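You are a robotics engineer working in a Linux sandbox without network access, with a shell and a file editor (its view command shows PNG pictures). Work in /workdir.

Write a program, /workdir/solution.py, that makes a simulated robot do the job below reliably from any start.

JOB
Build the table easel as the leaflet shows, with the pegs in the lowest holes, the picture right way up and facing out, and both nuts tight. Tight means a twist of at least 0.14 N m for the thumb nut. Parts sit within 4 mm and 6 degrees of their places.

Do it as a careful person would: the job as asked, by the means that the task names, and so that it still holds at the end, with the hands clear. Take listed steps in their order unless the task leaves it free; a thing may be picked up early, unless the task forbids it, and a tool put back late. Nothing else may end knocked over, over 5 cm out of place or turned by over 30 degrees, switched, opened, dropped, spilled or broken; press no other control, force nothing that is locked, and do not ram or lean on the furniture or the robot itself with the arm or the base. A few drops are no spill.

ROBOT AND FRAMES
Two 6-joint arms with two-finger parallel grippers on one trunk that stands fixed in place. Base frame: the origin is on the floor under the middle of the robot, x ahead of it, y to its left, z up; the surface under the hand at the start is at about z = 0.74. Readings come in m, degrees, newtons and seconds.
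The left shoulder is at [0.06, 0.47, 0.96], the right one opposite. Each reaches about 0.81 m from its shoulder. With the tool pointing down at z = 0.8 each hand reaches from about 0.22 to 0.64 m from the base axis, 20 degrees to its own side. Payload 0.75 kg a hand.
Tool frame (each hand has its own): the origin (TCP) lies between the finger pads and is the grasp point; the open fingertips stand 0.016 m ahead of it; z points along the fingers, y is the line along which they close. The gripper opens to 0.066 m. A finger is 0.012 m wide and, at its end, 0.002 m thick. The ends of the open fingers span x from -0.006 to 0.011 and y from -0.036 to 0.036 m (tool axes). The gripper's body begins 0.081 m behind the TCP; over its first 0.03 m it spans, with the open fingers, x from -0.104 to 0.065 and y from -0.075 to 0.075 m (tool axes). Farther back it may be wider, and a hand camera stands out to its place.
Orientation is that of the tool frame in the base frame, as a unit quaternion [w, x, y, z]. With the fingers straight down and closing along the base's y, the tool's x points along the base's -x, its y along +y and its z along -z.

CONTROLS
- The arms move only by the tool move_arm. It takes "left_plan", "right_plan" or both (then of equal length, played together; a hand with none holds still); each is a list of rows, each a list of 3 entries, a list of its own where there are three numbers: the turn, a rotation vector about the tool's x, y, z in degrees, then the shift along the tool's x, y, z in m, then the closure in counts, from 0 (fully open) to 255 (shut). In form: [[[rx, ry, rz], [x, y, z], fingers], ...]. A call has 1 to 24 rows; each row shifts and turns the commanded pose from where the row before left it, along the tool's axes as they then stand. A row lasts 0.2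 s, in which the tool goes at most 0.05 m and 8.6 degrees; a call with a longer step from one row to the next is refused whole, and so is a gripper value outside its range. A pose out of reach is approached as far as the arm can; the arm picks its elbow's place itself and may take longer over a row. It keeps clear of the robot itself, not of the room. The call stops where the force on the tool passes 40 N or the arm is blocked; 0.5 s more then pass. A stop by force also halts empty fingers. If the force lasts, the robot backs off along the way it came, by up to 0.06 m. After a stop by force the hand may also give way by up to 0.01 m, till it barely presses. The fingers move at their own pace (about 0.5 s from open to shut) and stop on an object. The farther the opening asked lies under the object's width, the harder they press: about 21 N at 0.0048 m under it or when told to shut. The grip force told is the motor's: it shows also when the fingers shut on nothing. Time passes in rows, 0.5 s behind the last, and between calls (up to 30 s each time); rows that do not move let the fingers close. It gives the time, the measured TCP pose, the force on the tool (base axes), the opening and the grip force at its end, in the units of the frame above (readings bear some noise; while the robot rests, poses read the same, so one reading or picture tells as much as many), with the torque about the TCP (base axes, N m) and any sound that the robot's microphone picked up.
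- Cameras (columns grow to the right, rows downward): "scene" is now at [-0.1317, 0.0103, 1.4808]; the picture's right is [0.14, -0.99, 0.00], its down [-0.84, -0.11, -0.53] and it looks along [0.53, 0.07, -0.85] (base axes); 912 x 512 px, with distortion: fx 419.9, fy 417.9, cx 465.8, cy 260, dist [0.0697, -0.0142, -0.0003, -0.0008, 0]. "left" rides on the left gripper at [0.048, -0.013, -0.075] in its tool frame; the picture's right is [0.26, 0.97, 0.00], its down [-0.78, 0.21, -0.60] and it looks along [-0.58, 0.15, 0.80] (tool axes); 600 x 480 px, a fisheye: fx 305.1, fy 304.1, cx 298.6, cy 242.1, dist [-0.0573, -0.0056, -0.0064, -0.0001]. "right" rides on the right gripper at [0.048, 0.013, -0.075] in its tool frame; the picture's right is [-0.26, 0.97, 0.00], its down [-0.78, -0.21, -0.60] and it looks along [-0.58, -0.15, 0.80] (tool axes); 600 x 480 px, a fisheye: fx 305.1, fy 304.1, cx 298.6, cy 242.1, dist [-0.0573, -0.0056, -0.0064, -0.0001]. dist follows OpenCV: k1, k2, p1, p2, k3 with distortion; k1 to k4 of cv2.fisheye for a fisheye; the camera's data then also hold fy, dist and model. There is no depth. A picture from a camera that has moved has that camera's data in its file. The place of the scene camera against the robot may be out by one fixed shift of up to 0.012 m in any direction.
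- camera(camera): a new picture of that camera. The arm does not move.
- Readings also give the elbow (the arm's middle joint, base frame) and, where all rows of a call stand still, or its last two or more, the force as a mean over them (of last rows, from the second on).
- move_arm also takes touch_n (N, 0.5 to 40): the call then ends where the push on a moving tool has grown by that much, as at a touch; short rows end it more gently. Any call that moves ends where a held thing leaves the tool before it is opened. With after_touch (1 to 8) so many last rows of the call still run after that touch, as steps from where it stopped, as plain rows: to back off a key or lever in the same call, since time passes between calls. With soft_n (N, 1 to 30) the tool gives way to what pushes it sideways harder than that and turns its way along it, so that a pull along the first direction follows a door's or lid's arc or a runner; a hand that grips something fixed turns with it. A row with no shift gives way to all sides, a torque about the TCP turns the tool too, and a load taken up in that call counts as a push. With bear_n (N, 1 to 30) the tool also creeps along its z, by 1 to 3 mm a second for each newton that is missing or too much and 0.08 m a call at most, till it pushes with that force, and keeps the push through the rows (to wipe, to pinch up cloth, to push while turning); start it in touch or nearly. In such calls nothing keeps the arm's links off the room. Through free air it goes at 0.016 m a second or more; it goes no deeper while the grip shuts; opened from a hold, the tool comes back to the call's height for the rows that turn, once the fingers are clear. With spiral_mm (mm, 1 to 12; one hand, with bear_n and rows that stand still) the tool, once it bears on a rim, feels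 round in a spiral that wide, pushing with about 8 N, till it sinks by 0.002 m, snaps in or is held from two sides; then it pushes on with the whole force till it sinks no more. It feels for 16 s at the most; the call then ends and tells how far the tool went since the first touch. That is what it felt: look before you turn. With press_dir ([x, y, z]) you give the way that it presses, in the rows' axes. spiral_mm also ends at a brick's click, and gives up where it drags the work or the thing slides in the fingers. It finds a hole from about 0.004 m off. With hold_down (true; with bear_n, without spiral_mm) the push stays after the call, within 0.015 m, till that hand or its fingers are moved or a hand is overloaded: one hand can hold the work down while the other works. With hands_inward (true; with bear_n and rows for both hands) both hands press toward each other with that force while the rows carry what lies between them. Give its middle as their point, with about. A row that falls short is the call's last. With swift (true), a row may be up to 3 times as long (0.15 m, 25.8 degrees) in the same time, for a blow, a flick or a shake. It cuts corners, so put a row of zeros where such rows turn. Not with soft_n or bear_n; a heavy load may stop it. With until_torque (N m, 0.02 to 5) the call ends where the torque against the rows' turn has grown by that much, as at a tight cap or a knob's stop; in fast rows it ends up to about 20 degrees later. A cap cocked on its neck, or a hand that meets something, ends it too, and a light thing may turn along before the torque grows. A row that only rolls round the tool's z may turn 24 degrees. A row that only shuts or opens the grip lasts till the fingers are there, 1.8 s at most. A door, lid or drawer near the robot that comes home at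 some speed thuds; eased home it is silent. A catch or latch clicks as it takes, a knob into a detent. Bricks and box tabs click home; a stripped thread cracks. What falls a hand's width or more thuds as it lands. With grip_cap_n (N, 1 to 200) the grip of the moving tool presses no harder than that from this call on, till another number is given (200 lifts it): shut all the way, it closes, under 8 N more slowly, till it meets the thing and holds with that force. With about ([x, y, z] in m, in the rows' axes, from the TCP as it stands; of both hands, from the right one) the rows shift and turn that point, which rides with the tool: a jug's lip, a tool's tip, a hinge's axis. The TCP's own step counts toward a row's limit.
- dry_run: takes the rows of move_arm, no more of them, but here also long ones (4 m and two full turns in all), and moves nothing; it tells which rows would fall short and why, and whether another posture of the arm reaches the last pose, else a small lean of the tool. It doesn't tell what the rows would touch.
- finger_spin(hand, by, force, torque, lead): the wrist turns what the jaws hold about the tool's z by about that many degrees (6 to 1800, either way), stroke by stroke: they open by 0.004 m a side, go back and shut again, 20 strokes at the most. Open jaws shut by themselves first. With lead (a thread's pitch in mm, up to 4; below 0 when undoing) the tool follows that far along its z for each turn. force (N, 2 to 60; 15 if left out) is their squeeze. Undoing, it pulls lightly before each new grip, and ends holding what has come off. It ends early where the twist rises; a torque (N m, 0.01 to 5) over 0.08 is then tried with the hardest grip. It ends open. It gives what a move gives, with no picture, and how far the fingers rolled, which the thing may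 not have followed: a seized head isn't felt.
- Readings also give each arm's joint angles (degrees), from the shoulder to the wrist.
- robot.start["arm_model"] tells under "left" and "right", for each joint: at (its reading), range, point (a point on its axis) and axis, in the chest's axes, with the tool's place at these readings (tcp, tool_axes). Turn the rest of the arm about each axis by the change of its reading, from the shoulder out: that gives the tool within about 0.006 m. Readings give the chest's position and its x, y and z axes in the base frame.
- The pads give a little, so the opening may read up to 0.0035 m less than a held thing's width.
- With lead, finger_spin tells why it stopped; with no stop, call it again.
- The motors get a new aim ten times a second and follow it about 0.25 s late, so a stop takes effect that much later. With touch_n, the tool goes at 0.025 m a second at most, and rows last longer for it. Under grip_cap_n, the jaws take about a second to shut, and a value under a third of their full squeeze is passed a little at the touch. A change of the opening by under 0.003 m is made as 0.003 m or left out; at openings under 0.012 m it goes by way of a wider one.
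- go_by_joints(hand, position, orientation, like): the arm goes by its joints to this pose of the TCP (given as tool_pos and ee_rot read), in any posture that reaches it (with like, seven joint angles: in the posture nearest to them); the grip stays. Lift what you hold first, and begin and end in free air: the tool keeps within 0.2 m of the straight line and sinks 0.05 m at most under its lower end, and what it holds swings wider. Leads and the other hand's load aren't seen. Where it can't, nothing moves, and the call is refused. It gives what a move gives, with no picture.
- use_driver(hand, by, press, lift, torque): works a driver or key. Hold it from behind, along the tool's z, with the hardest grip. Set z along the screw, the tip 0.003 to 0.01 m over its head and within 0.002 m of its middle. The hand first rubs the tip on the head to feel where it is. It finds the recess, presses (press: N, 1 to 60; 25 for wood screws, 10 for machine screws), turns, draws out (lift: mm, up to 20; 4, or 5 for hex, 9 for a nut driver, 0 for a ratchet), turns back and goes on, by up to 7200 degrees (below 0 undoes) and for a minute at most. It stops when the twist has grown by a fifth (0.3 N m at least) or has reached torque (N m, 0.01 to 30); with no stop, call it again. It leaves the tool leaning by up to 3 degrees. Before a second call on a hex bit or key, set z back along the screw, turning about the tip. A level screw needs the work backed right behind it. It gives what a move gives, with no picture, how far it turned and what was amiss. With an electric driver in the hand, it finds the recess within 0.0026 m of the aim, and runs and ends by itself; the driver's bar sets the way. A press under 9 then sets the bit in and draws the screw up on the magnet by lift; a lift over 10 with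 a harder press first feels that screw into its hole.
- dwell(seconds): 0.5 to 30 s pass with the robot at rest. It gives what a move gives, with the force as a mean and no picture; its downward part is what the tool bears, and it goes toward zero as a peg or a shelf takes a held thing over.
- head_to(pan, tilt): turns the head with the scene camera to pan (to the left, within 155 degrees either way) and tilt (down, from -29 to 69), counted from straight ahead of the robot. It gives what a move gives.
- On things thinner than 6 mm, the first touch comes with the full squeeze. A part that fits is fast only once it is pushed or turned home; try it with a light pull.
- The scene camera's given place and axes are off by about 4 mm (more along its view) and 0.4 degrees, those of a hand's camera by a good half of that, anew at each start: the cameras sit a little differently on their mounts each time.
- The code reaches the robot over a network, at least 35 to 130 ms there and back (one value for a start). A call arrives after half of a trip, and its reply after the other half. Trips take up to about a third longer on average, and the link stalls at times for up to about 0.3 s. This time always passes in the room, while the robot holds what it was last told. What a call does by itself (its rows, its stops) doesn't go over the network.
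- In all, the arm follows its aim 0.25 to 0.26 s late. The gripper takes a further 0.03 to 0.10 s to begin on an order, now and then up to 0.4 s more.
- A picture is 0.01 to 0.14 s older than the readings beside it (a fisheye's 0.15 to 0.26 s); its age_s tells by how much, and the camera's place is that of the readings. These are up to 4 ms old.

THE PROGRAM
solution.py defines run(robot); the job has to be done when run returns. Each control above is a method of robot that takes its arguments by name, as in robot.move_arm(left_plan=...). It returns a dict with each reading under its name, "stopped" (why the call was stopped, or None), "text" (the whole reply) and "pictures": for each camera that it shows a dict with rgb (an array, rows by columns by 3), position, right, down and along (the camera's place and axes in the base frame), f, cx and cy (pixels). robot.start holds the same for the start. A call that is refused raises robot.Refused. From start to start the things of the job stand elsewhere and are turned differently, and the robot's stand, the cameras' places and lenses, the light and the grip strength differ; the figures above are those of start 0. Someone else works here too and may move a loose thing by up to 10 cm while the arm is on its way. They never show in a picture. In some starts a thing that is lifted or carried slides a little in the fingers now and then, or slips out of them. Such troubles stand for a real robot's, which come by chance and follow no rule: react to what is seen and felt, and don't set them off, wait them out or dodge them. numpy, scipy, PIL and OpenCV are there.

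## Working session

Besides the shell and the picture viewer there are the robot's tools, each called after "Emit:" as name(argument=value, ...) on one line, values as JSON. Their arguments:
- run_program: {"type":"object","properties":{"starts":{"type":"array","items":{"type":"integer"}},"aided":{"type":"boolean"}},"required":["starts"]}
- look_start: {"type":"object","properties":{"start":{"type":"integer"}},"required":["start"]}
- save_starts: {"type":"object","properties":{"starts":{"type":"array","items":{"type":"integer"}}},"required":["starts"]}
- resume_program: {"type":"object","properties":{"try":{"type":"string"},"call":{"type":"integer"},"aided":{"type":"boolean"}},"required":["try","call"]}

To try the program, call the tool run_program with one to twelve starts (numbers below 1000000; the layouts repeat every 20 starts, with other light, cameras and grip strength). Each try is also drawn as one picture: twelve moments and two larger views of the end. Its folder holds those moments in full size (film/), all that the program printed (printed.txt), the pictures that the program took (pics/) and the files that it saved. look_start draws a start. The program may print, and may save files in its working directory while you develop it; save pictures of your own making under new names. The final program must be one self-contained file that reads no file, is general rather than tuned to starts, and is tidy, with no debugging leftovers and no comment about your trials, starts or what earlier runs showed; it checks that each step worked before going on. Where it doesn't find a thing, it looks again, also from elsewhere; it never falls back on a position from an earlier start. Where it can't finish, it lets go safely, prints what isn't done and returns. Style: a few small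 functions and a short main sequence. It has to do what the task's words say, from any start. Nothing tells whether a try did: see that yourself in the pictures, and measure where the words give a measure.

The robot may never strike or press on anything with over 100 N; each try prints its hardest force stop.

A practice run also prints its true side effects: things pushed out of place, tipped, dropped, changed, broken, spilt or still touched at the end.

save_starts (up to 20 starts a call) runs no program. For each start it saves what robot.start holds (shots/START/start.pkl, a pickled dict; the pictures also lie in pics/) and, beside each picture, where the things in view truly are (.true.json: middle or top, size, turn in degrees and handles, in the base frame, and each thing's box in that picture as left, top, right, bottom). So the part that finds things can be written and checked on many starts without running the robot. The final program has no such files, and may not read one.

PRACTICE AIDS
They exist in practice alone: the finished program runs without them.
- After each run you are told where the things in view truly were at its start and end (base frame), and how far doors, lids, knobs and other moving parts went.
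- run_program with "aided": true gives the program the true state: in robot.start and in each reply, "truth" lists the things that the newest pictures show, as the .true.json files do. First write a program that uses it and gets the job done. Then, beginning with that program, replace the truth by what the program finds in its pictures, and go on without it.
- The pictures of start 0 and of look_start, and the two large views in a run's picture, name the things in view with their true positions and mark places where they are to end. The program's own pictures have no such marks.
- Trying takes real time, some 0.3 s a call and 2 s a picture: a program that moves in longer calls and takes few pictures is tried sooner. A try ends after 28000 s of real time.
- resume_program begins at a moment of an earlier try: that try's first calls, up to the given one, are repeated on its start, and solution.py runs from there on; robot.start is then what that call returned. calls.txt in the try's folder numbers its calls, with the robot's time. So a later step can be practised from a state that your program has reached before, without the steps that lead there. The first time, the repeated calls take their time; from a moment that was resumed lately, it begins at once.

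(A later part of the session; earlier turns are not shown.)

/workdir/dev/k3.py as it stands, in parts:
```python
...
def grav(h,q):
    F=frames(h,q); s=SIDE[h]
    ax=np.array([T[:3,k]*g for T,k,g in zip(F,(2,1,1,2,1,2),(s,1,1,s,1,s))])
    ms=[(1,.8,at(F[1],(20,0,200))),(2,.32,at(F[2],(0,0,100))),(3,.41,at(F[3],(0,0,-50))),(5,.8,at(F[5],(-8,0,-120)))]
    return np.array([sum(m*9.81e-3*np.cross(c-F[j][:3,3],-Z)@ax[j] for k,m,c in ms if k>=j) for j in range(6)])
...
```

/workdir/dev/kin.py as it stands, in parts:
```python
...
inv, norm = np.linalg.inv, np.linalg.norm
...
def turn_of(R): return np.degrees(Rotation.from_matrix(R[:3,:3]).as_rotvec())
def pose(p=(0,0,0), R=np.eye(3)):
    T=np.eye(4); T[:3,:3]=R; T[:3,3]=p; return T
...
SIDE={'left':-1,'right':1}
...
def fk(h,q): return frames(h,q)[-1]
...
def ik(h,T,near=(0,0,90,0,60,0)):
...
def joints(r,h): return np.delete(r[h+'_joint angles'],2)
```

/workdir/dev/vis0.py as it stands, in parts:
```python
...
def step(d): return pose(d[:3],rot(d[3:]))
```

View /workdir/v/a.png

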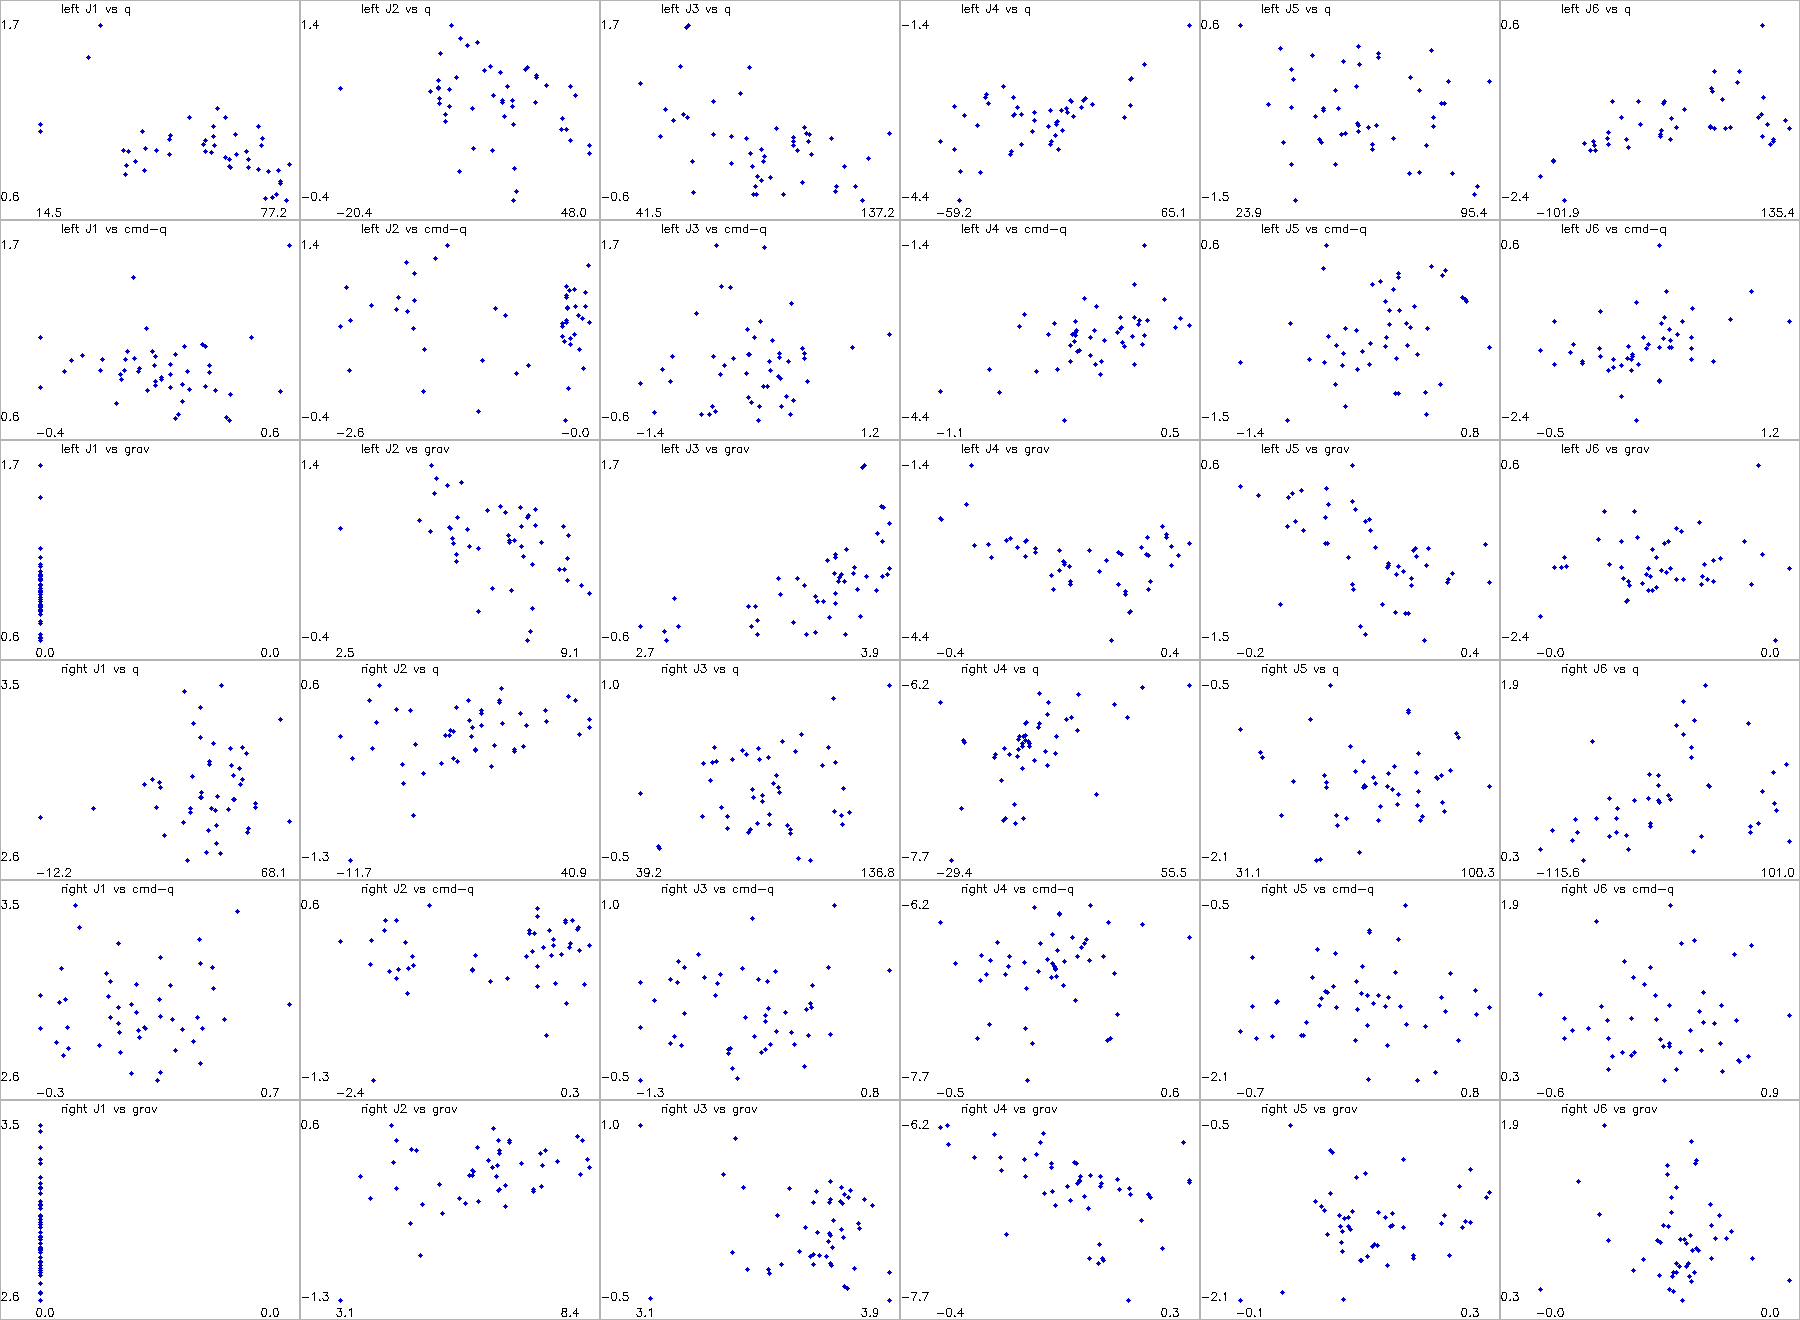

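```bash
cd /workdir/dev; cat > k4.py <<'EOF'
exec(open('k3.py').read().split('for h in SIDE:')[0])
for h in SIDE:
    d=[x for x in D if x[0]==h]
    Ms=[inv(fk(h,joints(x[1],h)))@x[2] for x in d]; M=pose(np.mean([m[:3,3] for m in Ms],0),Rotation.from_matrix([m[:3,:3] for m in Ms]).mean().as_matrix())
    Qj=np.array([joints(x[1],h) for x in d]); Q=np.array([ik(h,x[2]@inv(M),q) for x,q in zip(d,Qj)])
    Qc=np.array([ik(h,x[6],q) for x,q in zip(d,Q)]); G=np.array([grav(h,q) for q in Q]); dirs=np.sign(np.diff(Qj,axis=0,prepend=Qj[:1]))
    FE={'off':np.ones_like(Q),'grav':G,'sg':np.tanh(G/.05),'cmd':Qc-Q,'dir':dirs,'lin':Q/57,'sin2':np.sin(2*np.radians(Q)),'cos2':np.cos(2*np.radians(Q))}
    for use in (['off'],['off','grav'],['off','grav','sg'],['off','grav','cmd'],['off','grav','dir'],['off','grav','lin'],['off','grav','sg','cmd','dir','lin','sin2','cos2']):
        def res(x):
            dq=sum(FE[u]*x[9+6*i:15+6*i] for i,u in enumerate(use)); out=[]
            for q,e,o in zip(Q,dq,d):
                E=inv(pose(x[6:9])@fk(h,q+e)@M@step(x[:6]))@o[3]; out.append(np.r_[E[:3,3],turn_of(E)*4])
            return np.r_[np.ravel(out),x*.1]
        s=least_squares(res,np.zeros(9+6*len(use)),loss='soft_l1'); E=s.fun[:6*len(Q)].reshape(-1,6)/[1,1,1,4,4,4]
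        print(h,use,'rms',E.std(0),'he',s.x[:6],'base',s.x[6:9]); 
        for i,u in enumerate(use): print('      ',u,s.x[9+6*i:15+6*i])
EOF
export OMP_NUM_THREADS=1; time python3 k4.py
```

```text
left ['off'] rms [0.38 0.62 0.37 0.09 0.08 0.06] he [ 0.99 -4.01  2.51 -0.18  0.04  0.5 ] base [ 0.14 -0.75 -0.47]
       off [ 0.78  0.21 -0.22 -2.61  0.25 -1.26]
left ['off', 'grav'] rms [0.4  0.61 0.35 0.1  0.08 0.06] he [ 0.96 -4.04  2.55 -0.17  0.03  0.52] base [-0.09 -0.49 -0.31]
       off [ 0.78  0.37 -0.21 -2.61  0.25 -1.25]
       grav [-0.   -0.01 -0.03 -0.1   0.02 -0.42]
left ['off', 'grav', 'sg'] rms [0.4  0.61 0.35 0.1  0.08 0.06] he [ 0.96 -4.06  2.54 -0.17  0.03  0.52] base [-0.1  -0.49 -0.33]
       off [ 0.78  0.19 -0.1  -2.61  0.26 -1.25]
       grav [-0.   -0.01 -0.03 -0.04  0.1  -0.05]
       sg [-0.    0.19 -0.1  -0.02 -0.02 -0.02]
left ['off', 'grav', 'cmd'] rms [0.4  0.6  0.34 0.1  0.08 0.06] he [ 0.96 -4.05  2.54 -0.17  0.03  0.51] base [-0.06 -0.52 -0.33]
       off [ 0.78  0.33 -0.23 -2.61  0.25 -1.25]
       grav [ 0.   -0.01 -0.02 -0.1   0.01 -0.56]
       cmd [-0.   -0.02 -0.01 -0.02 -0.01 -0.05]
left ['off', 'grav', 'dir'] rms [0.4  0.58 0.36 0.09 0.08 0.06] he [ 1.   -4.03  2.49 -0.16  0.04  0.51] base [-0.09 -0.59 -0.46]
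       off [ 0.77  0.32 -0.2  -2.61  0.27 -1.27]
       grav [ 0.   -0.01 -0.03 -0.16 -0.1   0.02]
       dir [-0.   -0.01 -0.03 -0.02 -0.05 -0.02]
left ['off', 'grav', 'lin'] rms [0.39 0.6  0.33 0.08 0.07 0.06] he [ 0.99 -3.96  2.46 -0.14  0.04  0.5 ] base [ 0.24 -0.96 -1.02]
       off [ 0.71  0.58  0.01 -2.62  0.56 -1.25]
       grav [ 0.   -0.09  0.   -0.17 -0.2   0.42]
       lin [ 0.07  0.36 -0.13 -0.06 -0.25 -0.03]
left ['off', 'grav', 'sg', 'cmd', 'dir', 'lin', 'sin2', 'cos2'] rms [0.36 0.54 0.32 0.08 0.07 0.06] he [ 1.03 -3.96  2.58 -0.15  0.04  0.47] base [ 0.18 -1.11 -0.74]
       off [ 1.11  0.47  0.12 -2.63  0.21 -1.27]
       grav [ 0.   -0.17  0.11  0.12 -0.1  -0.08]
       sg [ 0.    0.47  0.12 -0.02 -0.03  0.01]
       cmd [-0.01 -0.02 -0.02 -0.03 -0.   -0.03]
       dir [-0.01 -0.   -0.02 -0.02 -0.03 -0.01]
       lin [-0.48  0.22 -0.47 -0.04  0.04 -0.01]
       sin2 [ 0.03  0.4  -0.25  0.07  0.1  -0.01]
       cos2 [-0.34 -0.07  0.03 -0.    0.1  -0.01]
right ['off'] rms [0.63 0.79 0.46 0.08 0.1  0.08] he [-1.18 -0.08 -0.34 -0.16 -0.22  0.2 ] base [-6.2   6.86 -0.04]
       off [ 1.83  0.23 -0.04 -6.45 -1.38 -0.72]
right ['off', 'grav'] rms [0.6  0.73 0.51 0.06 0.09 0.05] he [-1.2  -0.35  0.06 -0.23 -0.22  0.23] base [-5.66  7.18  0.01]
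       off [ 1.86 -0.17  0.17 -6.45 -1.4  -0.72]
       grav [ 0.    0.04 -0.03  0.36  0.81 -0.69]
right ['off', 'grav', 'sg'] rms [0.61 0.73 0.52 0.06 0.09 0.05] he [-1.19 -0.34  0.07 -0.23 -0.22  0.23] base [-5.68  7.19  0.02]
       off [ 1.86 -0.08  0.08 -6.45 -1.4  -0.71]
       grav [ 0.    0.04 -0.02  0.3   0.84  0.1 ]
       sg [-0.   -0.08  0.08  0.02 -0.   -0.06]
right ['off', 'grav', 'cmd'] rms [0.6  0.72 0.5  0.07 0.09 0.05] he [-1.19 -0.4   0.11 -0.24 -0.23  0.23] base [-5.65  7.15  0.1 ]
       off [ 1.86 -0.18  0.2  -6.45 -1.4  -0.7 ]
       grav [ 0.    0.04 -0.03  0.34  0.84 -0.47]
       cmd [-0.02 -0.01  0.02 -0.11  0.02 -0.06]
right ['off', 'grav', 'dir'] rms [0.57 0.7  0.52 0.07 0.09 0.05] he [-1.2  -0.41  0.13 -0.23 -0.23  0.22] base [-5.78  7.    0.12]
       off [ 1.86 -0.13 -0.   -6.45 -1.38 -0.71]
       grav [0.   0.04 0.01 0.37 0.75 0.21]
       dir [-0.03  0.    0.   -0.01 -0.03 -0.04]
right ['off', 'grav', 'lin'] rms [0.59 0.74 0.49 0.06 0.09 0.05] he [-1.16 -0.2  -0.13 -0.23 -0.21  0.22] base [-5.45  7.33 -0.77]
       off [ 1.85 -0.52  0.74 -6.45 -1.25 -0.7 ]
       grav [ 0.    0.1  -0.15  0.54  0.87  0.24]
       lin [ 0.01 -0.38 -0.09  0.05 -0.07 -0.04]
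right ['off', 'grav', 'sg', 'cmd', 'dir', 'lin', 'sin2', 'cos2'] rms [0.48 0.68 0.43 0.06 0.06 0.06] he [-1.16 -0.53  0.17 -0.23 -0.2   0.23] base [-5.44  7.16  0.05]
       off [ 1.86 -0.09  1.09 -6.4   0.12 -0.69]
       grav [ 0.    0.18 -0.23  0.44  0.71  0.06]
       sg [ 0.   -0.09  1.09  0.   -0.01  0.01]
       cmd [ 0.05 -0.02  0.03 -0.1   0.03  0.01]
       dir [-0.04  0.02  0.   -0.01 -0.03 -0.05]
       lin [-0.3  -2.78 -0.87 -0.06 -1.27 -0.  ]
       sin2 [ 0.26  0.84 -0.5   0.06 -0.49 -0.  ]
       cos2 [-0.13 -0.71 -0.14 -0.08 -0.53  0.06]
real	0m47.645s
user	0m47.449s
sys	0m0.052s
```

```bash
cd /workdir; ls -la . dev runs v; cat dev/kin.py; cat dev/mv.py
```

```text
.:
total 64
drwxr-xr-x  8 agent agent  4096 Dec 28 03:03 .
drwxr-xr-x 22 root  root   4096 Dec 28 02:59 ..
drwxr-xr-x  2 agent agent  4096 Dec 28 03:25 dev
-rw-r--r--  1 agent agent 20128 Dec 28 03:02 layouts.txt
drwxr-xr-x  2 agent agent  4096 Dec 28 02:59 pics
drwxr-xr-x  7 agent agent  4096 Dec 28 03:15 runs
drwxr-xr-x 22 agent agent  4096 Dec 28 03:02 shots
-rw-r--r--  1 agent agent  5393 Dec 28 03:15 solution.py
drwxr-xr-x  3 agent agent  4096 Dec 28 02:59 start0
drwxr-xr-x  2 agent agent  4096 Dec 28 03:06 v

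dev:
total 376
drwxr-xr-x 2 agent agent   4096 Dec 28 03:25 .
drwxr-xr-x 8 agent agent   4096 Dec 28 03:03 ..
-rw-r--r-- 1 agent agent   1640 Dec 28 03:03 base.py
-rw-r--r-- 1 agent agent   6298 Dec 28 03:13 cal.pkl
-rw-r--r-- 1 agent agent   7277 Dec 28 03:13 cal.py
-rw-r--r-- 1 agent agent   7359 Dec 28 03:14 cal2.pkl
-rw-r--r-- 1 agent agent    449 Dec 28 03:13 cal2.py
-rw-r--r-- 1 agent agent    504 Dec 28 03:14 cal3.py
-rw-r--r-- 1 agent agent   7429 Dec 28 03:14 cal_0.5.pkl
-rw-r--r-- 1 agent agent   7429 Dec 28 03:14 cal_1.5.pkl
-rw-r--r-- 1 agent agent   7429 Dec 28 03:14 cal_1.pkl
-rw-r--r-- 1 agent agent   7429 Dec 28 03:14 cal_2.2.pkl
-rw-r--r-- 1 agent agent 252270 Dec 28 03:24 k2.pkl
-rw-r--r-- 1 agent agent    996 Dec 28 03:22 k2.py
-rw-r--r-- 1 agent agent   1587 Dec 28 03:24 k3.py
-rw-r--r-- 1 agent agent   1365 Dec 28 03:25 k4.py
-rw-r--r-- 1 agent agent    884 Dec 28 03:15 kcal.py
-rw-r--r-- 1 agent agent   2180 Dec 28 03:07 kin.py
-rw-r--r-- 1 agent agent   1833 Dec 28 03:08 mv.py
-rw-r--r-- 1 agent agent   2937 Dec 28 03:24 tools.py
-rw-r--r-- 1 agent agent   4411 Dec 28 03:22 vis0.py
-rw-r--r-- 1 agent agent   1007 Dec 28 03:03 x1.py
-rw-r--r-- 1 agent agent   2383 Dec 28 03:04 x2.py
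-rw-r--r-- 1 agent agent   1253 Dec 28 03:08 x3.py
-rw-r--r-- 1 agent agent   1380 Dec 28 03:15 x4.py

runs:
total 28
drwxr-xr-x 7 agent agent 4096 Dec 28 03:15 .
drwxr-xr-x 8 agent agent 4096 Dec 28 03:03 ..
drwxr-xr-x 3 agent agent 4096 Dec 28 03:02 002_start1
drwxr-xr-x 4 agent agent 4096 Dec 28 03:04 003_start0
drwxr-xr-x 4 agent agent 4096 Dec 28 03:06 004_start1
drwxr-xr-x 4 agent agent 4096 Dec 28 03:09 005_start1
drwxr-xr-x 4 agent agent 4096 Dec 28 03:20 006_start1

v:
total 14696
drwxr-xr-x 2 agent agent    4096 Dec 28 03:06 .
drwxr-xr-x 8 agent agent    4096 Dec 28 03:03 ..
-rw-r--r-- 1 agent agent  124777 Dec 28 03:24 a.png
-rw-r--r-- 1 agent agent 3634737 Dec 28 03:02 all0.png
-rw-r--r-- 1 agent agent 3693760 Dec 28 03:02 all1.png
-rw-r--r-- 1 agent agent 3253915 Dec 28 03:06 b.png
-rw-r--r-- 1 agent agent 4323276 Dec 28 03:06 c.png
import numpy as np, cv2, pickle, time
from scipy.spatial.transform import Rotation
inv, norm = np.linalg.inv, np.linalg.norm
X, Y, Z = np.eye(3)
def rot(v): return cv2.Rodrigues(np.radians(np.asarray(v,float)))[0]
def turn_of(R): return np.degrees(Rotation.from_matrix(R[:3,:3]).as_rotvec())
def pose(p=(0,0,0), R=np.eye(3)):
    T=np.eye(4); T[:3,:3]=R; T[:3,3]=p; return T
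def turn(v): return pose(R=rot(v))
def at(T,P): return np.asarray(P,float)@T[:3,:3].T+T[:3,3]
def unit(v): return np.asarray(v,float)/norm(v)
DOWN=np.diag([-1.,1,-1])
def ori(yaw=0,pitch=0,roll=0): return rot([0,0,yaw])@rot([0,-pitch,0])@DOWN@rot([0,0,roll])
SIDE={'left':-1,'right':1}
UPPER=np.array([59.55,0,300.]); FORE=300.; HAND=199.7
LOW=np.array([-175,-104,2,-175,-105,-175.]); HIGH=np.array([175,70,178,175,126,175.])
def shoulder(h): return np.array([60,-470*SIDE[h],960.])
def frames(h,q):
    s=SIDE[h]
    a=pose(shoulder(h),rot(Z*s*q[0])); b=a@turn(Y*q[1]); c=b@pose(UPPER,rot(Y*q[2]))
    d=c@pose(Z*FORE,rot(Z*s*q[3])); e=d@turn(Y*q[4]); f=e@pose(Z*HAND,rot(Z*s*q[5]))
    return a,b,c,d,e,f
def fk(h,q): return frames(h,q)[-1]
def jac(h,q):
    F=frames(h,q); s=SIDE[h]
    ax=np.array([T[:3,k]*g for T,k,g in zip(F,(2,1,1,2,1,2),(s,1,1,s,1,s))])
    return np.vstack([np.cross(ax,[F[-1][:3,3]-T[:3,3] for T in F]).T*np.pi/180,ax.T])
def ik(h,T,near=(0,0,90,0,60,0)):
    s=SIDE[h]; w=T[:3,3]-HAND*T[:3,2]-shoulder(h); L=norm(UPPER); d=norm(w)
    c=(d*d-L*L-FORE**2)/(2*L*FORE)
    if abs(c)>1: return None
    bend=np.arccos(c); off=np.arctan2(UPPER[0],UPPER[2])
    q=np.degrees([s*np.arctan2(w[1],w[0]),np.arctan2(np.hypot(*w[:2]),w[2])-np.arctan2(FORE*np.sin(bend),L+FORE*c)-off,bend+off])
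    R=(rot(Z*s*q[0])@rot(Y*(q[1]+q[2]))).T@T[:3,:3]
    a,b,c=np.degrees([np.arctan2(R[1,2],R[0,2]),np.arccos(np.clip(R[2,2],-1,1)),np.arctan2(R[2,1],-R[2,0])])
    opts=[np.r_[q,(np.array(o)+180)%360-180] for o in ((s*a,b,s*c),(s*a+180,-b,s*c+180))]
    return min(opts,key=lambda o:np.abs(o-near).sum())
def tool(r,h):
    w,x,y,z=r[h+'_ee_rot']; return pose(np.array(r[h+'_tool_pos'])*1000,Rotation.from_quat([x,y,z,w]).as_matrix())
def joints(r,h): return np.delete(r[h+'_joint angles'],2)
np.set_printoptions(precision=2,suppress=True,linewidth=200)
def rows_to(A,B,g,step=40,ang=7):
    w=turn_of(A[:3,:3].T@B[:3,:3])
    n=max(1,int(np.ceil(max(norm(B[:3,3]-A[:3,3])/step,norm(w)/ang))))
    out=[]; P=A
    for i in range(1,n+1):
        N=pose(A[:3,3]+(B[:3,3]-A[:3,3])*i/n,A[:3,:3]@rot(w*i/n)); D=inv(P)@N
        out.append([turn_of(D).tolist(),(D[:3,3]/1000).tolist(),g]); P=N
    return out
LOG=[]
class A:
    def __init__(s,robot,h):
        s.robot,s.h,s.r,s.g=robot,h,robot.start,0; s.cmd=tool(s.r,h)
    @property
    def q(s): return ik(s.h,tool(s.r,s.h),joints(s.r,s.h))
    def note(s,r,k='move'):
        s.r=r; LOG.append((k,s.h,s.cmd,r))
        ex=[x for x in r['text'].split('\n') if not x.startswith(('left_','right_','chest','head','t:','left joints','right joints'))]
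        if ex or r['stopped']: print(s.h,r['stopped'],ex)
        return r
    def jump(s,T):
        x,y,z,w=Rotation.from_matrix(T[:3,:3]).as_quat(); s.cmd=T
        return s.note(s.robot.go_by_joints(hand=s.h,position=(T[:3,3]/1000).tolist(),orientation=[w,x,y,z],like=np.insert(ik(s.h,T,s.q),2,0).tolist()),'jump')
    def go(s,T,step=40,ang=7,still=0,**kw):
        if ik(s.h,T) is None: print('unreachable',T[:3,3]); return
        rows=rows_to(s.cmd,T,s.g,step,ang)+[[[0,0,0],[0,0,0],s.g]]*still; s.cmd=T
        for i in range(0,len(rows),24): r=s.note(s.robot.move_arm(**{s.h+'_plan':rows[i:i+24]},**kw))
        return r
    def shot(s,c=None):
        r=s.robot.camera(camera=c or s.h); LOG.append(('pic',c or s.h,s.r,r)); return r
    def show(s,t=''):
        print(t,'t',s.r['t'],'pos',tool(s.r,s.h)[:3,3],'q',s.q,'dq',ik(s.h,s.cmd,s.q)-s.q,'F',s.r[s.h+'_contact_force'],s.r[s.h+'_wrist_torque'],'w',s.r[s.h+'_grip_width'],s.r[s.h+'_grip_force'])
def truth(r,name): return [t for t in r['truth'] if t['name']==name]
```

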